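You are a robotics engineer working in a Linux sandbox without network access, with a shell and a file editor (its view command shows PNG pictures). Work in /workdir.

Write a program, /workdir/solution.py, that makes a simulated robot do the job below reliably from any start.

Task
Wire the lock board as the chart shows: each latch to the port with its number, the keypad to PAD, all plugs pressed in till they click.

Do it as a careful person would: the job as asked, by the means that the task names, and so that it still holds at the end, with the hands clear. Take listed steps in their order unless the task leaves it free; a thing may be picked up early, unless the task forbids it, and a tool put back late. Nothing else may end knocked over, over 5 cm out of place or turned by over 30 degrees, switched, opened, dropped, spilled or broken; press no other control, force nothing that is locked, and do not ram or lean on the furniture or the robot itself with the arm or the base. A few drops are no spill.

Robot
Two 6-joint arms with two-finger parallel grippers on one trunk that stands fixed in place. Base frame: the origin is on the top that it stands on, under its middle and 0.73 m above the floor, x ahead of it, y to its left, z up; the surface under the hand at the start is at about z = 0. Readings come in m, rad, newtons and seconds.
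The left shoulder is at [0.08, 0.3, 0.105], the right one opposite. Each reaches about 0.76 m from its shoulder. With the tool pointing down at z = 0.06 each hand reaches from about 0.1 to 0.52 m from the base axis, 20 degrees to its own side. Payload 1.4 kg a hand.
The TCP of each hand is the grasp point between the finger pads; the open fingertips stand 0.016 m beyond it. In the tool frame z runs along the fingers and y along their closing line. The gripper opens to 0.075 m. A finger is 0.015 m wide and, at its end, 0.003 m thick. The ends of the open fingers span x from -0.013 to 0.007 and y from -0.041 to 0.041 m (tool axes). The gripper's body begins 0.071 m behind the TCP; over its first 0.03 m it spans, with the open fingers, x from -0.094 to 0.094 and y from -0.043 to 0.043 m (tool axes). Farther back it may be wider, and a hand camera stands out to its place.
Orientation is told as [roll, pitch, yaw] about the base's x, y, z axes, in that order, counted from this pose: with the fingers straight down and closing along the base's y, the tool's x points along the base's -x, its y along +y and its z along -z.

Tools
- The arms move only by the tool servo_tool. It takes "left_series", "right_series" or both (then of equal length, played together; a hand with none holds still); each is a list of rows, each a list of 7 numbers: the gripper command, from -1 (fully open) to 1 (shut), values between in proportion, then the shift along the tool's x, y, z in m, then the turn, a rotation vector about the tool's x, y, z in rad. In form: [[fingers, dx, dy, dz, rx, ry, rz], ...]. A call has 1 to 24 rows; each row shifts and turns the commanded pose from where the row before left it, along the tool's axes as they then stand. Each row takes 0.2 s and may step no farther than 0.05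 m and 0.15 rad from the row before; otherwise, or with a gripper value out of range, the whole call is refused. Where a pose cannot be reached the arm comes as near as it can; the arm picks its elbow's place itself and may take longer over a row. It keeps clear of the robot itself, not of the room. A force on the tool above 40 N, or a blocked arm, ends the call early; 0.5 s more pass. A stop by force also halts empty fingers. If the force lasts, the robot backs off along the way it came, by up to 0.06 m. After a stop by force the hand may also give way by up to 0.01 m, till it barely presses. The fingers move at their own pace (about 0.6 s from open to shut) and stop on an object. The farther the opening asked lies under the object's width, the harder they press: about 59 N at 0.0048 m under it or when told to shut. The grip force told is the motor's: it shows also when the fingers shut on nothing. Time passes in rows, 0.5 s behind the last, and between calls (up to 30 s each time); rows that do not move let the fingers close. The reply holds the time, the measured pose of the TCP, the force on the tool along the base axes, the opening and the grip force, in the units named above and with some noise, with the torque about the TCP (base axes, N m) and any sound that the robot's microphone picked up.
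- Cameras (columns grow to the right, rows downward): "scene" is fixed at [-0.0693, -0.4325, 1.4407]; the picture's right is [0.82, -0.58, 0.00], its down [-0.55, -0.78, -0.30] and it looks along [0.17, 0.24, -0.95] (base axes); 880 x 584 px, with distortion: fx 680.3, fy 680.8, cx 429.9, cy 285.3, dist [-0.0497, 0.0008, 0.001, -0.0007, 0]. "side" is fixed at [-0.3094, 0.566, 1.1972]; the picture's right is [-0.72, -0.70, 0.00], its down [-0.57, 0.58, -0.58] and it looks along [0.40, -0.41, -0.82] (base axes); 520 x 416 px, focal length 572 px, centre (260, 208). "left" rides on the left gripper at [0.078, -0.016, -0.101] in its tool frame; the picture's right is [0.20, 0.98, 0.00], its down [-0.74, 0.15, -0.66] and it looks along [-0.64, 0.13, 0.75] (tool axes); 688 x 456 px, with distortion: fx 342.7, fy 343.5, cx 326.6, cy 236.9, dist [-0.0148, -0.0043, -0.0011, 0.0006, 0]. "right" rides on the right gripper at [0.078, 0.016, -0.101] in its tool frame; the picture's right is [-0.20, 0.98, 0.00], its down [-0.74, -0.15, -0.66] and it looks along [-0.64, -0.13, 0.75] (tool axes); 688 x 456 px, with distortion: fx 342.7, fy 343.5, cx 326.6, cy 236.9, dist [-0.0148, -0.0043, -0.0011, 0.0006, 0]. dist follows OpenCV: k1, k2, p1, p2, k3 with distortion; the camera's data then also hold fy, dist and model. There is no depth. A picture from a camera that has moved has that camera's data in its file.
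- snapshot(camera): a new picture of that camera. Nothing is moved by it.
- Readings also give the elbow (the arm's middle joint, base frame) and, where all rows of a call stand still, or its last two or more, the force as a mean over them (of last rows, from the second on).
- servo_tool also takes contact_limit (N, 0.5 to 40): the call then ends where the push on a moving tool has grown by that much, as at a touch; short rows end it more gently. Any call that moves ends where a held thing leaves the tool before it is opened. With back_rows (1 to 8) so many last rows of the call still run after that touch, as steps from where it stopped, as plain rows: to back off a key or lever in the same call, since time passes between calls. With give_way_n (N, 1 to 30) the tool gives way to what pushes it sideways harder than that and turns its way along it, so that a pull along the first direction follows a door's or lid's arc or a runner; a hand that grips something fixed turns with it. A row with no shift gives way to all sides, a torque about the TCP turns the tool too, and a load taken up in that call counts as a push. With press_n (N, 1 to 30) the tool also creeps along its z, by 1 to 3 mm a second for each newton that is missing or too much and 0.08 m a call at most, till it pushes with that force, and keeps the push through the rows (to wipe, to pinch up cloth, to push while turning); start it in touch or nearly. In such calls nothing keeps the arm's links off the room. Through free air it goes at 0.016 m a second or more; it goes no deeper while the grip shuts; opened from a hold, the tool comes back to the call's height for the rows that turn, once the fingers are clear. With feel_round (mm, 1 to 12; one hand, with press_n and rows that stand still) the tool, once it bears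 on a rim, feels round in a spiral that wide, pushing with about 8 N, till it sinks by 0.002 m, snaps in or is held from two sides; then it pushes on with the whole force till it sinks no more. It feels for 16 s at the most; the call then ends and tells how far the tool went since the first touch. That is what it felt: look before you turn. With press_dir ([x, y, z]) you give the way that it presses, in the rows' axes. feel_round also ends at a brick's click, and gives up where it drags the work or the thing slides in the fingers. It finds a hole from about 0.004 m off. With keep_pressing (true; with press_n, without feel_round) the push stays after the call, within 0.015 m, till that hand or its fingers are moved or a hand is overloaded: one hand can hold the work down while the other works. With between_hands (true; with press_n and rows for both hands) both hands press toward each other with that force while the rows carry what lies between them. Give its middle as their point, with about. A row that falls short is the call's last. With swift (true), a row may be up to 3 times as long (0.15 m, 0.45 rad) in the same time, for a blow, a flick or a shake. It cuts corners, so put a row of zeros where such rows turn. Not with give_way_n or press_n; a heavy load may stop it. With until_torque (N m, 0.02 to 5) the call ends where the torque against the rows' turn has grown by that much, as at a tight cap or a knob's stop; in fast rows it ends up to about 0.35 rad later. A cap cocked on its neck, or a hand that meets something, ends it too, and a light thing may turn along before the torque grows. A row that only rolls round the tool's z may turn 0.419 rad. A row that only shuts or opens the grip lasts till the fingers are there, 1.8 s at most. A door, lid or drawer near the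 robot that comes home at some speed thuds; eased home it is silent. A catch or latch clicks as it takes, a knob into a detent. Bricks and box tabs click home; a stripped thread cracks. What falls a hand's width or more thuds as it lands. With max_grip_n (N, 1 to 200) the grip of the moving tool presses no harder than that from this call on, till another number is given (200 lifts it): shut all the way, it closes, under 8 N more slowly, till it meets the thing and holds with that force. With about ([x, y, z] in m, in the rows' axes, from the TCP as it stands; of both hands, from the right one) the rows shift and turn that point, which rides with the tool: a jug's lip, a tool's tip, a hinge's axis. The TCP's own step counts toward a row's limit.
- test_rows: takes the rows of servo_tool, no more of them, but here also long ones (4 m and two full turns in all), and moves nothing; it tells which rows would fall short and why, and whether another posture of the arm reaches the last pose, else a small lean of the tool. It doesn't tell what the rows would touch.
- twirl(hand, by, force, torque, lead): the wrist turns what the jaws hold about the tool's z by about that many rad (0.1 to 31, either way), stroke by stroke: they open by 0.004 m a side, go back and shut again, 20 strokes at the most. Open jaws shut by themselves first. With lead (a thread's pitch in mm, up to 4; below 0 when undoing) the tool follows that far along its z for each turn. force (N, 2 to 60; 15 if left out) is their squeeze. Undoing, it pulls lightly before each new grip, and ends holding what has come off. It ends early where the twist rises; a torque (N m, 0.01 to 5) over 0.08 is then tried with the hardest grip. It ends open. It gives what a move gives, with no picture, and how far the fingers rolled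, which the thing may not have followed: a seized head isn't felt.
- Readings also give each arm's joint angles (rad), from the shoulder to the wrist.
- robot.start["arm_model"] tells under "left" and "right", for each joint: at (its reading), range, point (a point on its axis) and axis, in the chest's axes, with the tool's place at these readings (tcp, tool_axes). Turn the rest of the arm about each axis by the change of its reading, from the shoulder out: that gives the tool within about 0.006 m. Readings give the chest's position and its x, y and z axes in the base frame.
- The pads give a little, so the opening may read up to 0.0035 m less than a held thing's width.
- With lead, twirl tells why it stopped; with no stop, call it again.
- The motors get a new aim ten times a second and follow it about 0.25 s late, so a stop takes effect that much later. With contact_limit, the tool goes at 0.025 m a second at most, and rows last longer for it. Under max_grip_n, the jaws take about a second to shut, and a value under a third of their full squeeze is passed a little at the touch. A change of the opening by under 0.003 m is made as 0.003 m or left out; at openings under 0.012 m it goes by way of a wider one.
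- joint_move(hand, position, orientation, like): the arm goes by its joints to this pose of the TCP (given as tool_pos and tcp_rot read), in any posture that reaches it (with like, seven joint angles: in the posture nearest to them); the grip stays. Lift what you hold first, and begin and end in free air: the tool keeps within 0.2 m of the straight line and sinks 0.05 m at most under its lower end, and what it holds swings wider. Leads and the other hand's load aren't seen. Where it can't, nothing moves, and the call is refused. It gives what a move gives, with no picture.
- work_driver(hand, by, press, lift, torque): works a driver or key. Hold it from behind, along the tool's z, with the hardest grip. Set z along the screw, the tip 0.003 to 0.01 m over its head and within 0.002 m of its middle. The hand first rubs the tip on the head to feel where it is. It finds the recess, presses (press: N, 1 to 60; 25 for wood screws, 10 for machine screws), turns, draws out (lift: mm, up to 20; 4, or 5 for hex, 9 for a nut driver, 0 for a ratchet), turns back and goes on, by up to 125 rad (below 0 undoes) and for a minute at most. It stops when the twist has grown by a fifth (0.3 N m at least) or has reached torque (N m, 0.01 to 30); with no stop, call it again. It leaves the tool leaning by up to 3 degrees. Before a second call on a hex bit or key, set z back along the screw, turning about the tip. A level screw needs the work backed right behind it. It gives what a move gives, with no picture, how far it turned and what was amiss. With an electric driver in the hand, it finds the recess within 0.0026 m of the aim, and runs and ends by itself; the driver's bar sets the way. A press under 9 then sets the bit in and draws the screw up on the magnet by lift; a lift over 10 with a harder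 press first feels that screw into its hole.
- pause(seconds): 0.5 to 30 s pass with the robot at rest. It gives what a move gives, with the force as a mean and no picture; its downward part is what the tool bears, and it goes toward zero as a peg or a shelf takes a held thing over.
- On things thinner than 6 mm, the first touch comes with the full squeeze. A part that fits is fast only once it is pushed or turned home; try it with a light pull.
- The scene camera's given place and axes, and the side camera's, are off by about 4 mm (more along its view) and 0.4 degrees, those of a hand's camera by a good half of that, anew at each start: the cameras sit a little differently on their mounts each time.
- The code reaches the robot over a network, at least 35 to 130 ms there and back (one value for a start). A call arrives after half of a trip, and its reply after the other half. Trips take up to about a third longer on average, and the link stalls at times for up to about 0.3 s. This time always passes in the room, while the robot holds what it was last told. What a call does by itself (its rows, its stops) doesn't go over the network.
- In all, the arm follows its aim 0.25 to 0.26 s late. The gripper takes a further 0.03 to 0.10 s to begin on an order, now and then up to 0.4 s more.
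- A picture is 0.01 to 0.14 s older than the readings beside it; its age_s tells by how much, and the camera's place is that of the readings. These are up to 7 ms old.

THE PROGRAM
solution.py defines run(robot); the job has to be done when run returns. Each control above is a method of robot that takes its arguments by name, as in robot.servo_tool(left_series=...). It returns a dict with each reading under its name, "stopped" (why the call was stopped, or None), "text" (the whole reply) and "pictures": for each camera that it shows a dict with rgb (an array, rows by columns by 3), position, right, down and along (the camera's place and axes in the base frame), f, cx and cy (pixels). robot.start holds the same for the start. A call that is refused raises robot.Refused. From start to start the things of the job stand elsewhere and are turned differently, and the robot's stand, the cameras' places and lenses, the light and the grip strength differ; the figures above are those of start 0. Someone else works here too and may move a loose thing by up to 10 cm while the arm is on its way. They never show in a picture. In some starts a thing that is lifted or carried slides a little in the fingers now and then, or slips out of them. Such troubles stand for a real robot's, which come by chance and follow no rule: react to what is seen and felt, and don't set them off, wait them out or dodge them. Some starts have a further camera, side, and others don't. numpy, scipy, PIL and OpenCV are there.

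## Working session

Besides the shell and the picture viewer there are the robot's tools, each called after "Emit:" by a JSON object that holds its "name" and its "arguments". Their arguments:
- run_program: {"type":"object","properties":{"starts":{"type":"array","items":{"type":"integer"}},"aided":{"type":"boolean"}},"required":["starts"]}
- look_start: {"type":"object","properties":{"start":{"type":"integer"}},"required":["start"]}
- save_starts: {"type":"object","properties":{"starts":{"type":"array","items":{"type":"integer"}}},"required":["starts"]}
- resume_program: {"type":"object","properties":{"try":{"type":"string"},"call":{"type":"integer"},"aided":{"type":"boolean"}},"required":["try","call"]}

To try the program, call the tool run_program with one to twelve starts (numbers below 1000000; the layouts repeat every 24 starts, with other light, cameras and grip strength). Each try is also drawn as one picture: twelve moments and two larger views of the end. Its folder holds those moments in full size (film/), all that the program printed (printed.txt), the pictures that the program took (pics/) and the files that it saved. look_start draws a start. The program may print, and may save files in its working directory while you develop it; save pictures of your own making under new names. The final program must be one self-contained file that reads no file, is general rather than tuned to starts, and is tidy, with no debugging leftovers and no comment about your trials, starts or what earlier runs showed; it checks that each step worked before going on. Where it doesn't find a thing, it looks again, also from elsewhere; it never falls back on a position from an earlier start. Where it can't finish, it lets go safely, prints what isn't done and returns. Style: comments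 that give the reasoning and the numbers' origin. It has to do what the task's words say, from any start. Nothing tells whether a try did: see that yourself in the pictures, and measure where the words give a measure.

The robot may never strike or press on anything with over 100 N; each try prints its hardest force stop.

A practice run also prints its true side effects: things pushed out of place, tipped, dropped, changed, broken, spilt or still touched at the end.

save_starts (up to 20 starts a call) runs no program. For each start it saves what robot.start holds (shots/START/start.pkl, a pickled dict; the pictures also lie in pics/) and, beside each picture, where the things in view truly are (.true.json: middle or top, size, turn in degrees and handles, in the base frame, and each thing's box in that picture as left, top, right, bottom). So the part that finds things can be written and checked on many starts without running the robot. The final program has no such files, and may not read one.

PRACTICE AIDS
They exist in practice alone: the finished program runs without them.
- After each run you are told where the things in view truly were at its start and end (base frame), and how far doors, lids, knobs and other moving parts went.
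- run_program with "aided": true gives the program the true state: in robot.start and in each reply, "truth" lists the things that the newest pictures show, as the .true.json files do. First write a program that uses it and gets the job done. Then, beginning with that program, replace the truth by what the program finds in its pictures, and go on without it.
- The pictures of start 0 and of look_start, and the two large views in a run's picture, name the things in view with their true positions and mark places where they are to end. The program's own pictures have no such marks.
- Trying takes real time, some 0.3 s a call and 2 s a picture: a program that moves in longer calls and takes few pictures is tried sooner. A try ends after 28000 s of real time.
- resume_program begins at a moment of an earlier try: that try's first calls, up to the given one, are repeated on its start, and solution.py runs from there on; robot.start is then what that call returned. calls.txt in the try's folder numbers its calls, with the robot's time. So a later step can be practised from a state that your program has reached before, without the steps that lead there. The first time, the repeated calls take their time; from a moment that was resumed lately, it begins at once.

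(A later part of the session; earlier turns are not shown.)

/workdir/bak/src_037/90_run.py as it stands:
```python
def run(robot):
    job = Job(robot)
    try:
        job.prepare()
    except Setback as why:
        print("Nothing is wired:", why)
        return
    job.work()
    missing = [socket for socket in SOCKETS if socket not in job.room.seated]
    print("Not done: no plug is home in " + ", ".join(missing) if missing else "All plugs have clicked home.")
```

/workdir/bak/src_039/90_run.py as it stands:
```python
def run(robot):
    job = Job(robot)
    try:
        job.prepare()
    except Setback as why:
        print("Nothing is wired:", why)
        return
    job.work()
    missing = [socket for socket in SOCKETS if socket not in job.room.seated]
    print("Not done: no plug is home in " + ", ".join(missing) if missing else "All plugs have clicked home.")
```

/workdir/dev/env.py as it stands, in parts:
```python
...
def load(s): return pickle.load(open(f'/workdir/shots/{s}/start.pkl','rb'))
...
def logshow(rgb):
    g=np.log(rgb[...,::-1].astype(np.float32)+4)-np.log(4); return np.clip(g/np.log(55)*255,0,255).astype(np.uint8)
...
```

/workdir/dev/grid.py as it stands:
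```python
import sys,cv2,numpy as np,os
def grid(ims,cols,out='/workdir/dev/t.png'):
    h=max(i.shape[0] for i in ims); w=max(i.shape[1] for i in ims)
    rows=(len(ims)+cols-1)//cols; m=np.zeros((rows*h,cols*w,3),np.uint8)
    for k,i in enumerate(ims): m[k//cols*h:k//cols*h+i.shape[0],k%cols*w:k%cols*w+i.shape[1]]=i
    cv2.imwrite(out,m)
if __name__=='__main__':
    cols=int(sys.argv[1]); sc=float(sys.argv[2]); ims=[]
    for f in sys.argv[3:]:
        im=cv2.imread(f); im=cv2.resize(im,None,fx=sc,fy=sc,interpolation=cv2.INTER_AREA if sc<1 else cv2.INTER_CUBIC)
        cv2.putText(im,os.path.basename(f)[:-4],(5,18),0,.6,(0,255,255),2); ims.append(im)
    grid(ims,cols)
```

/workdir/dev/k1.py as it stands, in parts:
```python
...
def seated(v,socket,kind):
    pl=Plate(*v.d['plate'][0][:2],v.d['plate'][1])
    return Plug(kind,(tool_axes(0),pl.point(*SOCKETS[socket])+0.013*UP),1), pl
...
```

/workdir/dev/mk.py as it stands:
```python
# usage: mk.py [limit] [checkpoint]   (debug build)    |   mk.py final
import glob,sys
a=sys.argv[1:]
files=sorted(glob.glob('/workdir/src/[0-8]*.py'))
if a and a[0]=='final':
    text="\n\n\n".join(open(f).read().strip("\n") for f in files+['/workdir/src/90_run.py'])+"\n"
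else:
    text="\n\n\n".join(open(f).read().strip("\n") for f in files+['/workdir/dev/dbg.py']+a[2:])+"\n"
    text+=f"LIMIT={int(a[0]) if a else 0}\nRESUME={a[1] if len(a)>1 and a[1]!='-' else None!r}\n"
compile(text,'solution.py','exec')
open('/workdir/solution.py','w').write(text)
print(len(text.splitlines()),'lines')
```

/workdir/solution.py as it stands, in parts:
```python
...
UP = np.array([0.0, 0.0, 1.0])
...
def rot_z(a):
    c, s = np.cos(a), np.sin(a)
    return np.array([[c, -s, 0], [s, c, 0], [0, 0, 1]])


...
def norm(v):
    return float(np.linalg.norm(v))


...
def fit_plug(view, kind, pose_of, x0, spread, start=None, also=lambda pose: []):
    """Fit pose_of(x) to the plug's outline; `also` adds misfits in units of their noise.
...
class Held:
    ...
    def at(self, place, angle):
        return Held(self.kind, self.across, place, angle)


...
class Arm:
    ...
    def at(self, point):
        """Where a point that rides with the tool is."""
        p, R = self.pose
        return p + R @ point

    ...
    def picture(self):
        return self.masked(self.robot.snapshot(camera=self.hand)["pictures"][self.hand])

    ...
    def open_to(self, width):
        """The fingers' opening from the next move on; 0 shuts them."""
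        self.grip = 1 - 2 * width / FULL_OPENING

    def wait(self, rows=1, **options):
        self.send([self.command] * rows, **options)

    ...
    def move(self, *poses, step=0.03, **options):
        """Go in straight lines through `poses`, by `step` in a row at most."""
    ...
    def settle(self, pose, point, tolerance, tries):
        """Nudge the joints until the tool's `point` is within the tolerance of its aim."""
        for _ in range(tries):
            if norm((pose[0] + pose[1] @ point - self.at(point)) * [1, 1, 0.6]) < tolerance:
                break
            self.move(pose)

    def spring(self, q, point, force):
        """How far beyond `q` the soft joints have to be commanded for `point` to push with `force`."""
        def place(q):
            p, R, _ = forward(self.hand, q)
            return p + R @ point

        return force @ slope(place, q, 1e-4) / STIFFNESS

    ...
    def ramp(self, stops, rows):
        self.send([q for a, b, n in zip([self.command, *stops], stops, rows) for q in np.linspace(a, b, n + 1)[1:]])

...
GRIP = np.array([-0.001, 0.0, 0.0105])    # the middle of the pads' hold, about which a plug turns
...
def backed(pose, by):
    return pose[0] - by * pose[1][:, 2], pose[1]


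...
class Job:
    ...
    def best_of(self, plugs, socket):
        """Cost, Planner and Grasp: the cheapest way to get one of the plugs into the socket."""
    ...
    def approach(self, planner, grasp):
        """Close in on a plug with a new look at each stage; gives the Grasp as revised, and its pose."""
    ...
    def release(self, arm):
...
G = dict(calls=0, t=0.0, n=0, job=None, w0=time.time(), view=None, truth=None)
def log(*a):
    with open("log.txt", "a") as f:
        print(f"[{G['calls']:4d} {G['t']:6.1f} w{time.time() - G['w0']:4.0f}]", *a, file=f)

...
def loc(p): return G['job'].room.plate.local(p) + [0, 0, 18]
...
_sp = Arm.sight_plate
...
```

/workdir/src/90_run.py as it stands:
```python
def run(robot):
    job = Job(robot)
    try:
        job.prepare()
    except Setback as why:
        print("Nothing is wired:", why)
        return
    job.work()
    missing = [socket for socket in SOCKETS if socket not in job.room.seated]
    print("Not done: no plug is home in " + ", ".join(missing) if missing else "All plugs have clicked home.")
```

View /workdir/dev/t.png

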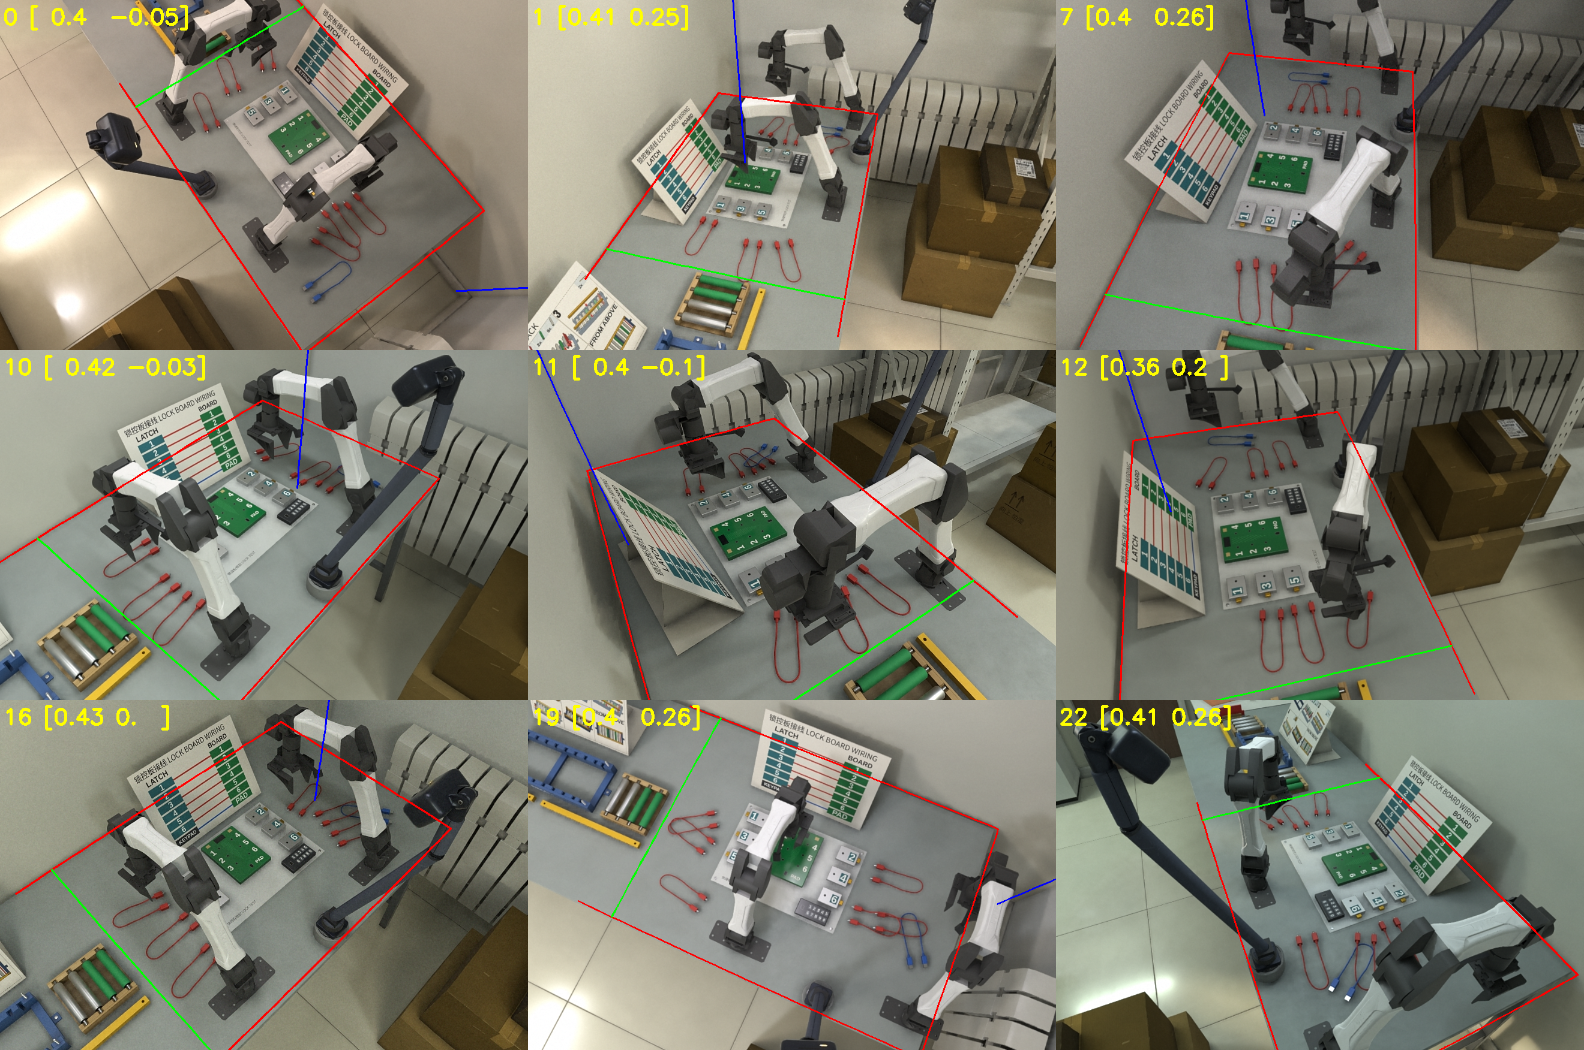

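```bash
cd /workdir; ls shots/0 shots/0/pics | head -20; python3 -c "
import json,glob
d=json.load(open(glob.glob('shots/0/pics/*scene.true.json')[0]))
print(json.dumps(d)[:1300])"; sed -n 62,135p src/30_plug.py
```

```text
shots/0:
pics
start.pkl

shots/0/pics:
000_left.json
000_left.png
000_left.true.json
000_right.json
000_right.png
000_right.true.json
000_scene.json
000_scene.png
000_scene.true.json
000_side.json
000_side.png
000_side.true.json
{"time_s": 0.0, "things": [{"name": "red lead", "centre": [0.175, 0.276, 0.003], "corners": [[0.183, 0.2, 0.007], [0.201, 0.328, 0.002], [0.17, 0.335, 0.002], [0.136, 0.21, 0.007]], "top_z": 0.007, "box": [321, 154, 360, 206]}, {"name": "red plug", "centre": [0.132, 0.189, 0.007], "size": [0.015, 0.014, 0.045], "yaw": -13.0, "tilt": 90, "foot_top_z": [0.0, 0.014], "box": [338, 205, 348, 222]}, {"name": "red plug", "centre": [0.179, 0.179, 0.007], "size": [0.015, 0.014, 0.045], "yaw": -13.0, "tilt": 90, "foot_top_z": [0.0, 0.014], "box": [358, 198, 367, 215]}, {"name": "red lead", "centre": [0.272, -0.47, 0.004], "corners": [[0.281, -0.527, 0.002], [0.313, -0.512, 0.004], [0.264, -0.396, 0.007], [0.218, -0.413, 0.007]], "top_z": 0.007, "box": [535, 388, 600, 436]}, {"name": "red plug", "centre": [0.254, -0.377, 0.007], "size": [0.015, 0.014, 0.045], "yaw": -152.0, "tilt": 90, "foot_top_z": [0.0, 0.014], "box": [528, 378, 548, 390]}, {"name": "red plug", "centre": [0.209, -0.394, 0.007], "size": [0.015, 0.014, 0.045], "yaw": -154.0, "tilt": 90, "foot_top_z": [0.0, 0.014], "box": [516, 396, 536, 409]}, {"name": "red lead", "centre": [0.336, 0.357, 0.003], "corners": [[0.338, 0.28, 0.007], [0.365, 0.407, 0.002], [0.335, 0.417, 0.002], [0.292, 0.294, 0.007]], "top_z": 0.007, "box": [3
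        share = ((s - np.cumsum(length)[i]) / length[i] + 1)[:, None]
        at, normal = corners[i] + share * edge[i], np.c_[edge[i, 1], -edge[i, 0]] / length[i, None]
        keep = np.min([outside(pixels[j][order[j]], at + 1.5 * normal) for j in range(3) if j != k], 0) > 0.4
        keep &= np.min([outside(pixels[j][order[j]], at) for j in range(3) if j != k], 0) > 0.4
        # Near the nose its face may or may not show, and the cord goes on beyond its first bit.
        point = part[order[k]][i] * (1 - share) + part[np.roll(order[k], -1)][i] * share
        keep &= point[:, 2] > shape.cord[:, 2].min() + 1e-4
        if pose[0][:, 2] @ (view.t - pose[1]) > shape.half[2]:
            keep &= outside(nose, at) > 1.5
        points.append(point[keep])
        normals.append(normal[keep])
    return np.vstack(points), np.vstack(normals)


def colour_edges(view, kind, pixels, normals, reach):
    """How far along the normals the colour ends, within `reach`, and where it clearly does."""
    steps = np.arange(-reach - 2.5, reach + 2.6, 0.5)
    at = (pixels[:, None] + normals[:, None] * steps[:, None]).astype(np.float32)
    rgb = cv2.remap(view.balanced(), at, None, cv2.INTER_LINEAR, borderMode=cv2.BORDER_REPLICATE)
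    smooth = (rgb[:, :-2] + rgb[:, 1:-1] + rgb[:, 2:]) / 3
    inner, outer = smooth[:, :-8], smooth[:, 8:]
    share = colour_share(inner, kind)
    ends = (colour_share(outer, kind) < 0.2) & ((share > 0.3) | (share > 0.08) & (outer.sum(2) > 2 * inner.sum(2)))
    level = np.log(rgb + 8)
    steep = np.linalg.norm(level[:, 3:-7] - level[:, 7:-3], axis=2) * ends
    n, i = np.arange(len(pixels)), steep.argmax(1)
    inner, outer = inner[n, i], outer[n, i]
    # The area under the blurred step tells where a sharp one would stand; blur mixes light,
    # which is the grey level to the power 2.2.
    contrast = inner ** 2.2 - outer ** 2.2
    across = rgb[n[:, None], i[:, None] + np.arange(1, 10)] ** 2.2 - outer[:, None] ** 2.2
    area = np.clip((across * contrast[:, None]).sum(2) / ((contrast ** 2).sum(1)[:, None] + 1), -0.2, 1.2).sum(1)
    offset = steps[i + 1] - 0.25 + 0.5 * area
    return offset, (steep[n, i] > 0.12) & (np.linalg.norm(inner - outer, axis=1) > 10) & (np.abs(offset) < reach + 0.5)


def plug_edges(view, kind, pose, reach):
    """Outline points, the pixels where they are seen and their normals; and how many were sought."""
    points, normals = outline_points(view, SHAPE[kind], pose)
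    pixels = view.project(placed(points, pose))
    free = view.free_at(pixels) & view.free_at(pixels - 2 * normals)
    if not free.any():
        return points[:0], pixels[:0], normals[:0], 0
    points, pixels, normals = points[free], pixels[free], normals[free]
    offset, found = colour_edges(view, kind, pixels, normals, reach)
    return points[found], (pixels + normals * offset[:, None])[found], normals[found], len(points)


def fit_plug(view, kind, pose_of, x0, spread, start=None, also=lambda pose: []):
    """Fit pose_of(x) to the plug's outline; `also` adds misfits in units of their noise.

    Also gives the share of the outline that agrees.
    """
    x = np.r_[x0 if start is None else start, SHRINK[0]]
    for reach in (4, 2.5, 1.5):
        points, pixels, normals, sought = plug_edges(view, kind, pose_of(x[:-1]), reach)
        if len(points) < 12:
            return x[:-1], 0.0

        def off_edges(x):
            return ((view.project(placed(points, pose_of(x[:-1]))) - pixels) * normals).sum(1) - x[-1]

        # Neighbouring points err alike, so it takes nine of them to make one measurement.
        scale = 0.3 * reach
        x = robust_fit(lambda x: np.r_[off_edges(x), np.repeat(also(pose_of(x[:-1])), 9) * scale],
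                       np.r_[x0, SHRINK[0]], np.r_[spread, SHRINK[1]] / 3, scale, x, 3)
    return x[:-1], np.exp(-0.5 * (off_edges(x) / 0.7) ** 2).sum() / sought


def cover(view, kind, axes, places):
    """For many poses at once: coloured less uncoloured area under the plug, in square pixels."""
    half, mask = SHAPE[kind].half, view.colour(kind)
    to_camera = np.einsum("nij,ni->nj", axes, view.t - places)
    far = np.linalg.norm(to_camera, axis=1, keepdims=True)
```

```bash
cd /workdir; grep CONNECT runs/039_start59/log.txt | head -5; cat > dev/x_rise.py <<'EOF'
def measure(job, arm, plug, tag):
    view = arm.picture(); _sp(arm, view, job.room.plate)
    x, q = fit_plug(view, plug.kind, lambda x: (plug.axes @ rot_z(x[0]), plug.place + x[1] * UP), np.zeros(2), [0.3, 0.012])
    tr = [(t["centre"][2], t["foot_top_z"], t["tilt"]) for t in G['truth'] or [] if t["name"].endswith("plug") and norm(np.array(t["centre"]) + arm.error[8:11] - plug.place) < 0.025]
    z = loc(arm.at(GRIP))[2]
    log("X", tag, f"grip z {z:.2f} dz {x[1]*1000:.2f} q{q:.2f}", tr, np.array(arm.reply[arm.hand + "_ft_force"]), arm.heard); arm.heard2 = arm.heard; arm.heard = ""
    return z

def work(job):
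    plug = job.room.seated["latch 2"]
    _, planner, grasp = job.best_of([plug], "latch 2"); arm = planner.arm
    grasp, pose = job.approach(planner, grasp); arm.heard = ""
    measure(job, arm, plug, "before")
    arm.move(backed(pose, 0.007), pose, step=0.008); arm.settle(pose, GRIP, 0.002, 1)
    arm.open_to(0)
    for squeeze in (7, 15, 30, 200): arm.wait(max_grip_n=squeeze)
    z0 = measure(job, arm, plug, "gripped"); pose = arm.pose; q0 = arm.q.copy()
    def force(F):
        arm.ramp([q0 + arm.spring(q0, grasp.held.tip, F * UP)], [3])
    for F in np.arange(2, 20, 1.0):
        force(F); z = measure(job, arm, plug, f"pull {F}")
        if z - z0 > 2.0: break
    force(0); measure(job, arm, plug, "relaxed")
    for F in (3, 6, 9, 12, 15, 18):
        force(-F); measure(job, arm, plug, f"push {F}")
    force(0); measure(job, arm, plug, "relaxed")
    for F in np.arange(6, 22, 0.7):
        force(F); z = measure(job, arm, plug, f"pull {F:.1f}")
        if "pop" in arm.heard2: break
    for F in (0, 3, 6, 9, 11, 13, 15, 17, 19):
        force(-F); measure(job, arm, plug, f"push {F}")
    force(0); measure(job, arm, plug, "relaxed")
    job.release(arm); measure(job, arm, plug, "released")
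Job.work = work
EOF
python3 dev/mk.py 0 039_start59/cp0$(grep CONNECT runs/039_start59/log.txt | grep "red port 2" | head -1 | sed 's/\[ *\([0-9]*\).*/\1/').pkl dev/x_rise.py; tail -2 solution.py
```

```text
[   3    5.5 w   8] === CONNECT blue keypad PAD
[  38   58.5 w 126] === CONNECT blue PAD keypad
[  90  133.3 w 261] === CONNECT red latch 2 port 2
[ 137  198.4 w 387] === CONNECT red port 2 latch 2
[ 195  265.5 w 530] === CONNECT red latch 4 port 4
2332 lines
LIMIT=0
RESUME='039_start59/cp0137.pkl'
```

Emit:
{"name": "resume_program", "arguments": {"try": "039_start59", "call": 137, "aided": true}}

```text
start 59: the program ran to its end; ended at 273 s after 101 calls; force stops 0; side effects: none; picture: runs/040_start59/film.png
truly, at the start (base frame, m): red lead middle [0.199, 0.286, 0.003]; red plug middle [0.195, 0.189, 0.007], turned 12.0 degrees; red plug middle [0.242, 0.199, 0.007], turned 12.0 degrees; red lead middle [0.196, -0.475, 0.003]; red plug middle [0.202, -0.378, 0.007], turned -169.0 degrees; red plug middle [0.155, -0.387, 0.007], turned -168.0 degrees; red lead middle [0.332, 0.305, 0.003]; red plug middle [0.283, 0.221, 0.007], turned -17.0 degrees; red plug middle [0.329, 0.208, 0.007], turned -17.0 degrees; red lead middle [0.26, -0.462, 0.003]; red plug middle [0.291, -0.371, 0.007], turned 174.0 degrees; red plug middle [0.243, -0.365, 0.007], turned 174.0 degrees; red lead middle [0.49, 0.28, 0.003]; red plug middle [0.422, 0.212, 0.007], turned -31.0 degrees; red plug middle [0.463, 0.187, 0.007], turned -31.0 degrees; red lead middle [0.45, -0.461, 0.003]
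truly, at the end (base frame, m): red lead middle [0.199, 0.286, 0.003]; red plug middle [0.195, 0.189, 0.007], turned 12.0 degrees; red plug middle [0.242, 0.199, 0.007], turned 12.0 degrees; red lead middle [0.197, -0.469, 0.003]; red plug middle [0.2, -0.368, 0.007], turned -166.0 degrees; red plug middle [0.154, -0.386, 0.007], turned -171.0 degrees; red lead middle [0.332, 0.305, 0.003]; red plug middle [0.283, 0.221, 0.007], turned -17.0 degrees; red plug middle [0.329, 0.208, 0.007], turned -17.0 degrees; red lead middle [0.26, -0.461, 0.003]; red plug middle [0.291, -0.371, 0.007], turned 174.0 degrees; red plug middle [0.244, -0.363, 0.007], turned 177.0 degrees; red lead middle [0.49, 0.28, 0.003]; red plug middle [0.422, 0.212, 0.007], turned -31.0 degrees; red plug middle [0.463, 0.187, 0.007], turned -31.0 degrees; red lead middle [0.503, -0.28, 0.023]
seated 3 t 273.1 wall 194
```

```bash
cd /workdir; grep " X " runs/040_start59/log.txt | cut -c21-140
```

```text
X before grip z 47.50 dz -0.21 q0.74 [] [-2.5 -1.6  0.5] 
X gripped grip z 26.48 dz -0.15 q0.48 [] [ 0.2 -1.1  1.9] 
X pull 2.0 grip z 26.64 dz -0.04 q0.50 [] [-5.  -1.2 -3.9] 
X pull 3.0 grip z 26.71 dz -0.04 q0.46 [] [-2.5  0.2 -4.1] 
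X pull 4.0 grip z 26.81 dz -0.02 q0.56 [] [-0.1  0.2 -2.8] 
X pull 5.0 grip z 26.63 dz 0.11 q0.47 [] [-3.5 -1.7 -5.9] 
X pull 6.0 grip z 26.51 dz -0.10 q0.50 [] [-6.2 -0.3 -8.6] 
X pull 7.0 grip z 26.69 dz 0.02 q0.50 [] [-6.  -0.3 -8.5] 
X pull 8.0 grip z 26.96 dz 0.08 q0.58 [] [-3.6 -1.5 -9.4] 
X pull 9.0 grip z 26.75 dz 0.13 q0.50 [] [-0.6 -1.1 -7.6] 
X pull 10.0 grip z 27.95 dz 1.34 q0.48 [] [-0.5  0.3 -7.6] 
X pull 11.0 grip z 28.11 dz 1.52 q0.48 [] [-3.8 -0.9 -9.5] 
X pull 12.0 grip z 28.35 dz 1.59 q0.52 [] [ -1.8  -0.8 -10.2] 
X pull 13.0 grip z 29.05 dz 2.45 q0.47 [] [ -2.3  -0.2 -10.5] 
X relaxed grip z 26.88 dz -0.39 q0.45 [] [ 4.9 -0.3  1.9] 
X push 3 grip z 26.40 dz -1.01 q0.43 [] [-1.1 -1.1  4.2] 
X push 6 grip z 25.91 dz -1.67 q0.42 [] [-1.2  0.   5.6] 
X push 9 grip z 24.83 dz 2.94 q0.25 [] [-2.6 -1.3  7.8] 
X push 12 grip z 22.56 dz -2.25 q0.25 [] [ 1.3  0.5 12.8] 
X push 15 grip z 22.08 dz 1.25 q0.27 [] [-4.  -0.3 12.9] 
X push 18 grip z 21.58 dz -1.02 q0.25 [] [ 0.2  0.6 16.1] 
X relaxed grip z 26.39 dz -0.20 q0.45 [] [ 3.1 -0.7  0.1] 
X pull 6.0 grip z 26.86 dz -0.03 q0.54 [] [-4.4 -0.2 -7.5] 
X pull 6.7 grip z 26.77 dz -0.01 q0.52 [] [-2.3  0.2 -7.4] 
X pull 7.4 grip z 26.53 dz 0.02 q0.45 [] [-2.3 -0.3 -7.7] 
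X pull 8.1 grip z 26.71 dz 0.06 q0.50 [] [ -3.7  -1.5 -10.2] 
X pull 8.8 grip z 26.82 dz 0.18 q0.46 [] [ 1.9 -0.1 -7.9] 
X pull 9.5 grip z 26.91 dz 0.24 q0.49 [] [-2.9 -0.7 -9.5] 
X pull 10.2 grip z 27.30 dz 0.68 q0.49 [] [ 5.6  0.  -8.1] 
X pull 10.9 grip z 27.37 dz 0.76 q0.48 [] [-2.7 -0.5 -9.8] 
X pull 11.6 grip z 28.97 dz 2.33 q0.47 [] [-1.4 -1.3 -9.1] 
X pull 12.3 grip z 29.56 dz 3.59 q0.22 [] [ -1.7  -0.5 -10.2] 
X pull 13.0 grip z 29.72 dz 3.15 q0.46 [] [ 0.   0.2 -9.7] 
X pull 13.7 grip z 30.48 dz 3.79 q0.40 [] [ -1.6  -0.8 -10.1] 
X pull 14.4 grip z 59.88 dz 0.00 q0.00 [] [-0.3 -0.3 -1.1] pop
X push 0 grip z 35.67 dz 5.94 q0.10 [] [-0.8 -0.4  2.8] 
X push 3 grip z 35.55 dz 5.97 q0.12 [] [ 5.2 -0.2  7.3] 
X push 6 grip z 35.52 dz 5.85 q0.09 [] [-2.1  0.2  8.9] 
X push 9 grip z 35.48 dz 5.30 q0.10 [] [ 1.9 -0.6 13.5] 
X push 11 grip z 35.32 dz 6.07 q0.10 [] [-2.5 -1.2 11.2] 
X push 13 grip z 35.50 dz 6.14 q0.11 [] [ 1.8  0.  15.5] 
X push 15 grip z 35.42 dz 5.99 q0.11 [] [ 0.3 -1.1 17.5] 
X push 17 grip z 35.44 dz 6.37 q0.10 [] [-1.9 -0.9 17. ] 
X push 19 grip z 35.35 dz 5.85 q0.12 [] [ 0.5 -0.7 22. ] 
X relaxed grip z 38.86 dz 8.44 q0.05 [] [-1.7 -0.8  1.4] 
X released grip z 132.81 dz -7.44 q0.08 [] [-5.6  0.  -2.8] 
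```

```bash
cd /workdir/dev; cat > q.py <<'EOF'
from env import *
fs=sorted(glob.glob('/workdir/runs/040_start59/pics/*_right.png'))+sorted(glob.glob('/workdir/runs/040_start59/pics/*_left.png'))[1:]
print([f[-14:] for f in fs[:8]],len(fs))
tags=[l.split(' X ')[1].split(' grip z')[0] for l in open('/workdir/runs/040_start59/log.txt') if ' X ' in l]
fs=fs[-len(tags):]
ims=[cv2.imread(f) for f in fs]
sel=[1,9,13,14,20,21,30,33,35,43]
out=[]
for k in sel:
    im=cv2.resize(logshow(ims[k][...,::-1])[110:290,240:420],None,fx=1.8,fy=1.8,interpolation=cv2.INTER_CUBIC); cv2.putText(im,tags[k],(5,20),0,.7,(0,255,255),2); out.append(im)
grid(out,5)
EOF
python3 q.py
```

```text
['/167_right.png', '/169_right.png', '/170_right.png', '/177_right.png', '/179_right.png', '/181_right.png', '/183_right.png', '/185_right.png'] 48
```

View /workdir/dev/t.png

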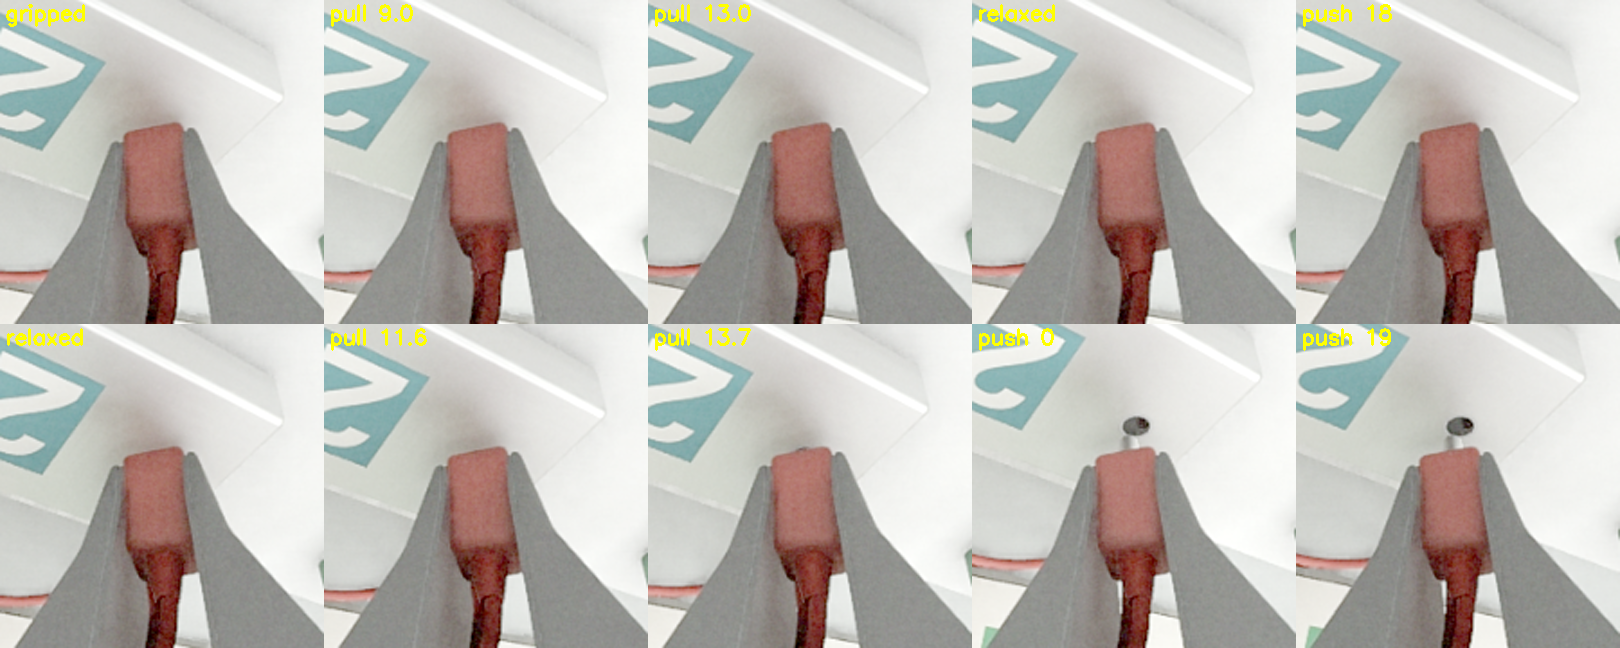

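```bash
cd /workdir/dev; cat >> q.py <<'EOF'
g=[cv2.cvtColor(i,cv2.COLOR_BGR2GRAY).astype(np.float32) for i in ims]
T=g[1][140:178,262:304]
res=[]
for k in range(1,36):
    r=cv2.matchTemplate(g[k][115:195,245:325],T,cv2.TM_CCOEFF_NORMED); y,x=np.unravel_index(r.argmax(),r.shape)
    dy=y+(0.5*(r[y-1,x]-r[y+1,x])/(r[y-1,x]-2*r[y,x]+r[y+1,x]) if 0<y<r.shape[0]-1 else 0)-25
    res.append(f"{tags[k]}:{-dy:.1f}")
print(' | '.join(res))
EOF
python3 q.py | tail -1
```

```text
gripped:-0.0 | pull 2.0:-0.0 | pull 3.0:0.0 | pull 4.0:0.0 | pull 5.0:0.0 | pull 6.0:0.0 | pull 7.0:0.1 | pull 8.0:0.1 | pull 9.0:0.2 | pull 10.0:2.6 | pull 11.0:3.0 | pull 12.0:3.2 | pull 13.0:4.6 | relaxed:4.8 | push 3:4.8 | push 6:4.8 | push 9:3.7 | push 12:0.1 | push 15:0.1 | push 18:0.1 | relaxed:0.1 | pull 6.0:0.2 | pull 6.7:0.2 | pull 7.4:0.2 | pull 8.1:0.3 | pull 8.8:0.4 | pull 9.5:0.9 | pull 10.2:1.3 | pull 10.9:1.8 | pull 11.6:4.7 | pull 12.3:5.6 | pull 13.0:5.9 | pull 13.7:7.4 | pull 14.4:-17.0 | push 0:25.0
```

```bash
cd /workdir; ls runs/039_start68 | grep -v "^cp"; cat runs/039_start68/printed.txt | head -5; ls runs/039_start68/pics | tail -4; grep -n "def sight_plate" -B1 -A3 src/40_arm.py | head -3; sed -n 245,288p src/20_plate.py
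```

```text
calls.txt
film
film.png
log.txt
pics
printed.txt
solution.py
v
Setback: the plug sits badly in the fingers
Setback: the plug can't be pushed in as it is held
Setback: the right arm was stopped: stopped in row 4 (right hand): the held thing left the tool; the commanded pose is now the measured one
Setback: the plug can't be pushed in as it is held
Setback: something holds the right hand back
956_left.json
956_left.png
963_left.json
963_left.png
113-
114:    def sight_plate(self, view, plate):
115-        """Correct the arm's error by the plate's landmarks; gives how many of them agree."""
    def marks_in(self, view, reach):
        """The landmarks found within `reach` mm of where they are expected: points and pixels."""
        grey = view.rgb[..., 1].astype(np.float32)
        leads = np.maximum(view.colour("red"), view.colour("blue")) > 0.2
        free = view.free * (1 - cv2.dilate(leads.astype(np.float32), np.ones((5, 5))))
        points, pixels = [], []
        for x, y, a, b in MARKS:
            if not view.shows(self.point(x, y))[0]:
                continue
            i, j, a, b, n = (round(v / MAP_STEP) for v in (MAP_X - x, MAP_Y - y, a, b, reach))
            rows, cols = np.mgrid[i - a - n:i + a + n + 1, j - b - n:j + b + n + 1]
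            grid = self.point(MAP_X - rows * MAP_STEP, MAP_Y - cols * MAP_STEP)
            mask = (view.sample(free, grid) > 0.99).astype(np.float32)
            di, dj, score = peak(masked_match(view.sample(grey, grid), mask,
                                              MARK_MAP[i - a:i + a + 1, j - b:j + b + 1], 4.0))
            if score > 0.7:
                points.append(self.point(x, y))
                pixels.append(view.project(self.point(x - (di - n) * MAP_STEP, y - (dj - n) * MAP_STEP)))
        return np.reshape(points, (-1, 3)), np.reshape(pixels, (-1, 2))


def plate_pattern(rgb):
    """Greenness and lightness against the surroundings; both bear shade and exposure."""
    level = np.log(rgb.astype(np.float32) + 12)
    pattern = np.dstack([1.5 * np.maximum(level[..., 1] - level[..., 0] - 0.1, 0), level.mean(2)])
    return pattern - cv2.GaussianBlur(pattern, (0, 0), 6)


def search_plate(view, centre=(0.4, 0.05), reach=(0.15, 0.35), yaw=0.0):
    """Score and Plate for the best match within `reach` (x, y) of `centre` and 12 degrees of `yaw`."""
    step = 2.0
    small = cv2.resize(PLATE_MAP, None, fx=MAP_STEP / step, fy=MAP_STEP / step, interpolation=cv2.INTER_AREA)
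    template, image = plate_pattern(small), cv2.GaussianBlur(view.balanced(), (0, 0), 0.8)
    n, m = (round(r * 1000 / step) for r in reach)
    rows, cols = np.mgrid[-n:small.shape[0] + n, -m:small.shape[1] + m]
    edge, matches = (step - MAP_STEP) / 2, []
    for turn in yaw + np.radians(np.arange(-12, 13, 2)):
        guess = Plate(centre[0], centre[1], turn)
        grid = guess.point(MAP_X - edge - rows * step, MAP_Y - edge - cols * step)
        seen = cv2.erode((view.sample(view.free, grid) > 0.99).astype(np.float32), np.ones((5, 5)))
        pattern = plate_pattern(view.sample(image, grid)) * seen[..., None]
        i, j, score = peak(cv2.matchTemplate(pattern, template, cv2.TM_CCORR_NORMED))
        matches.append((score, Plate(*guess.point((n - i) * step, (m - j) * step)[:2], turn)))
    return max(matches, key=first)
```

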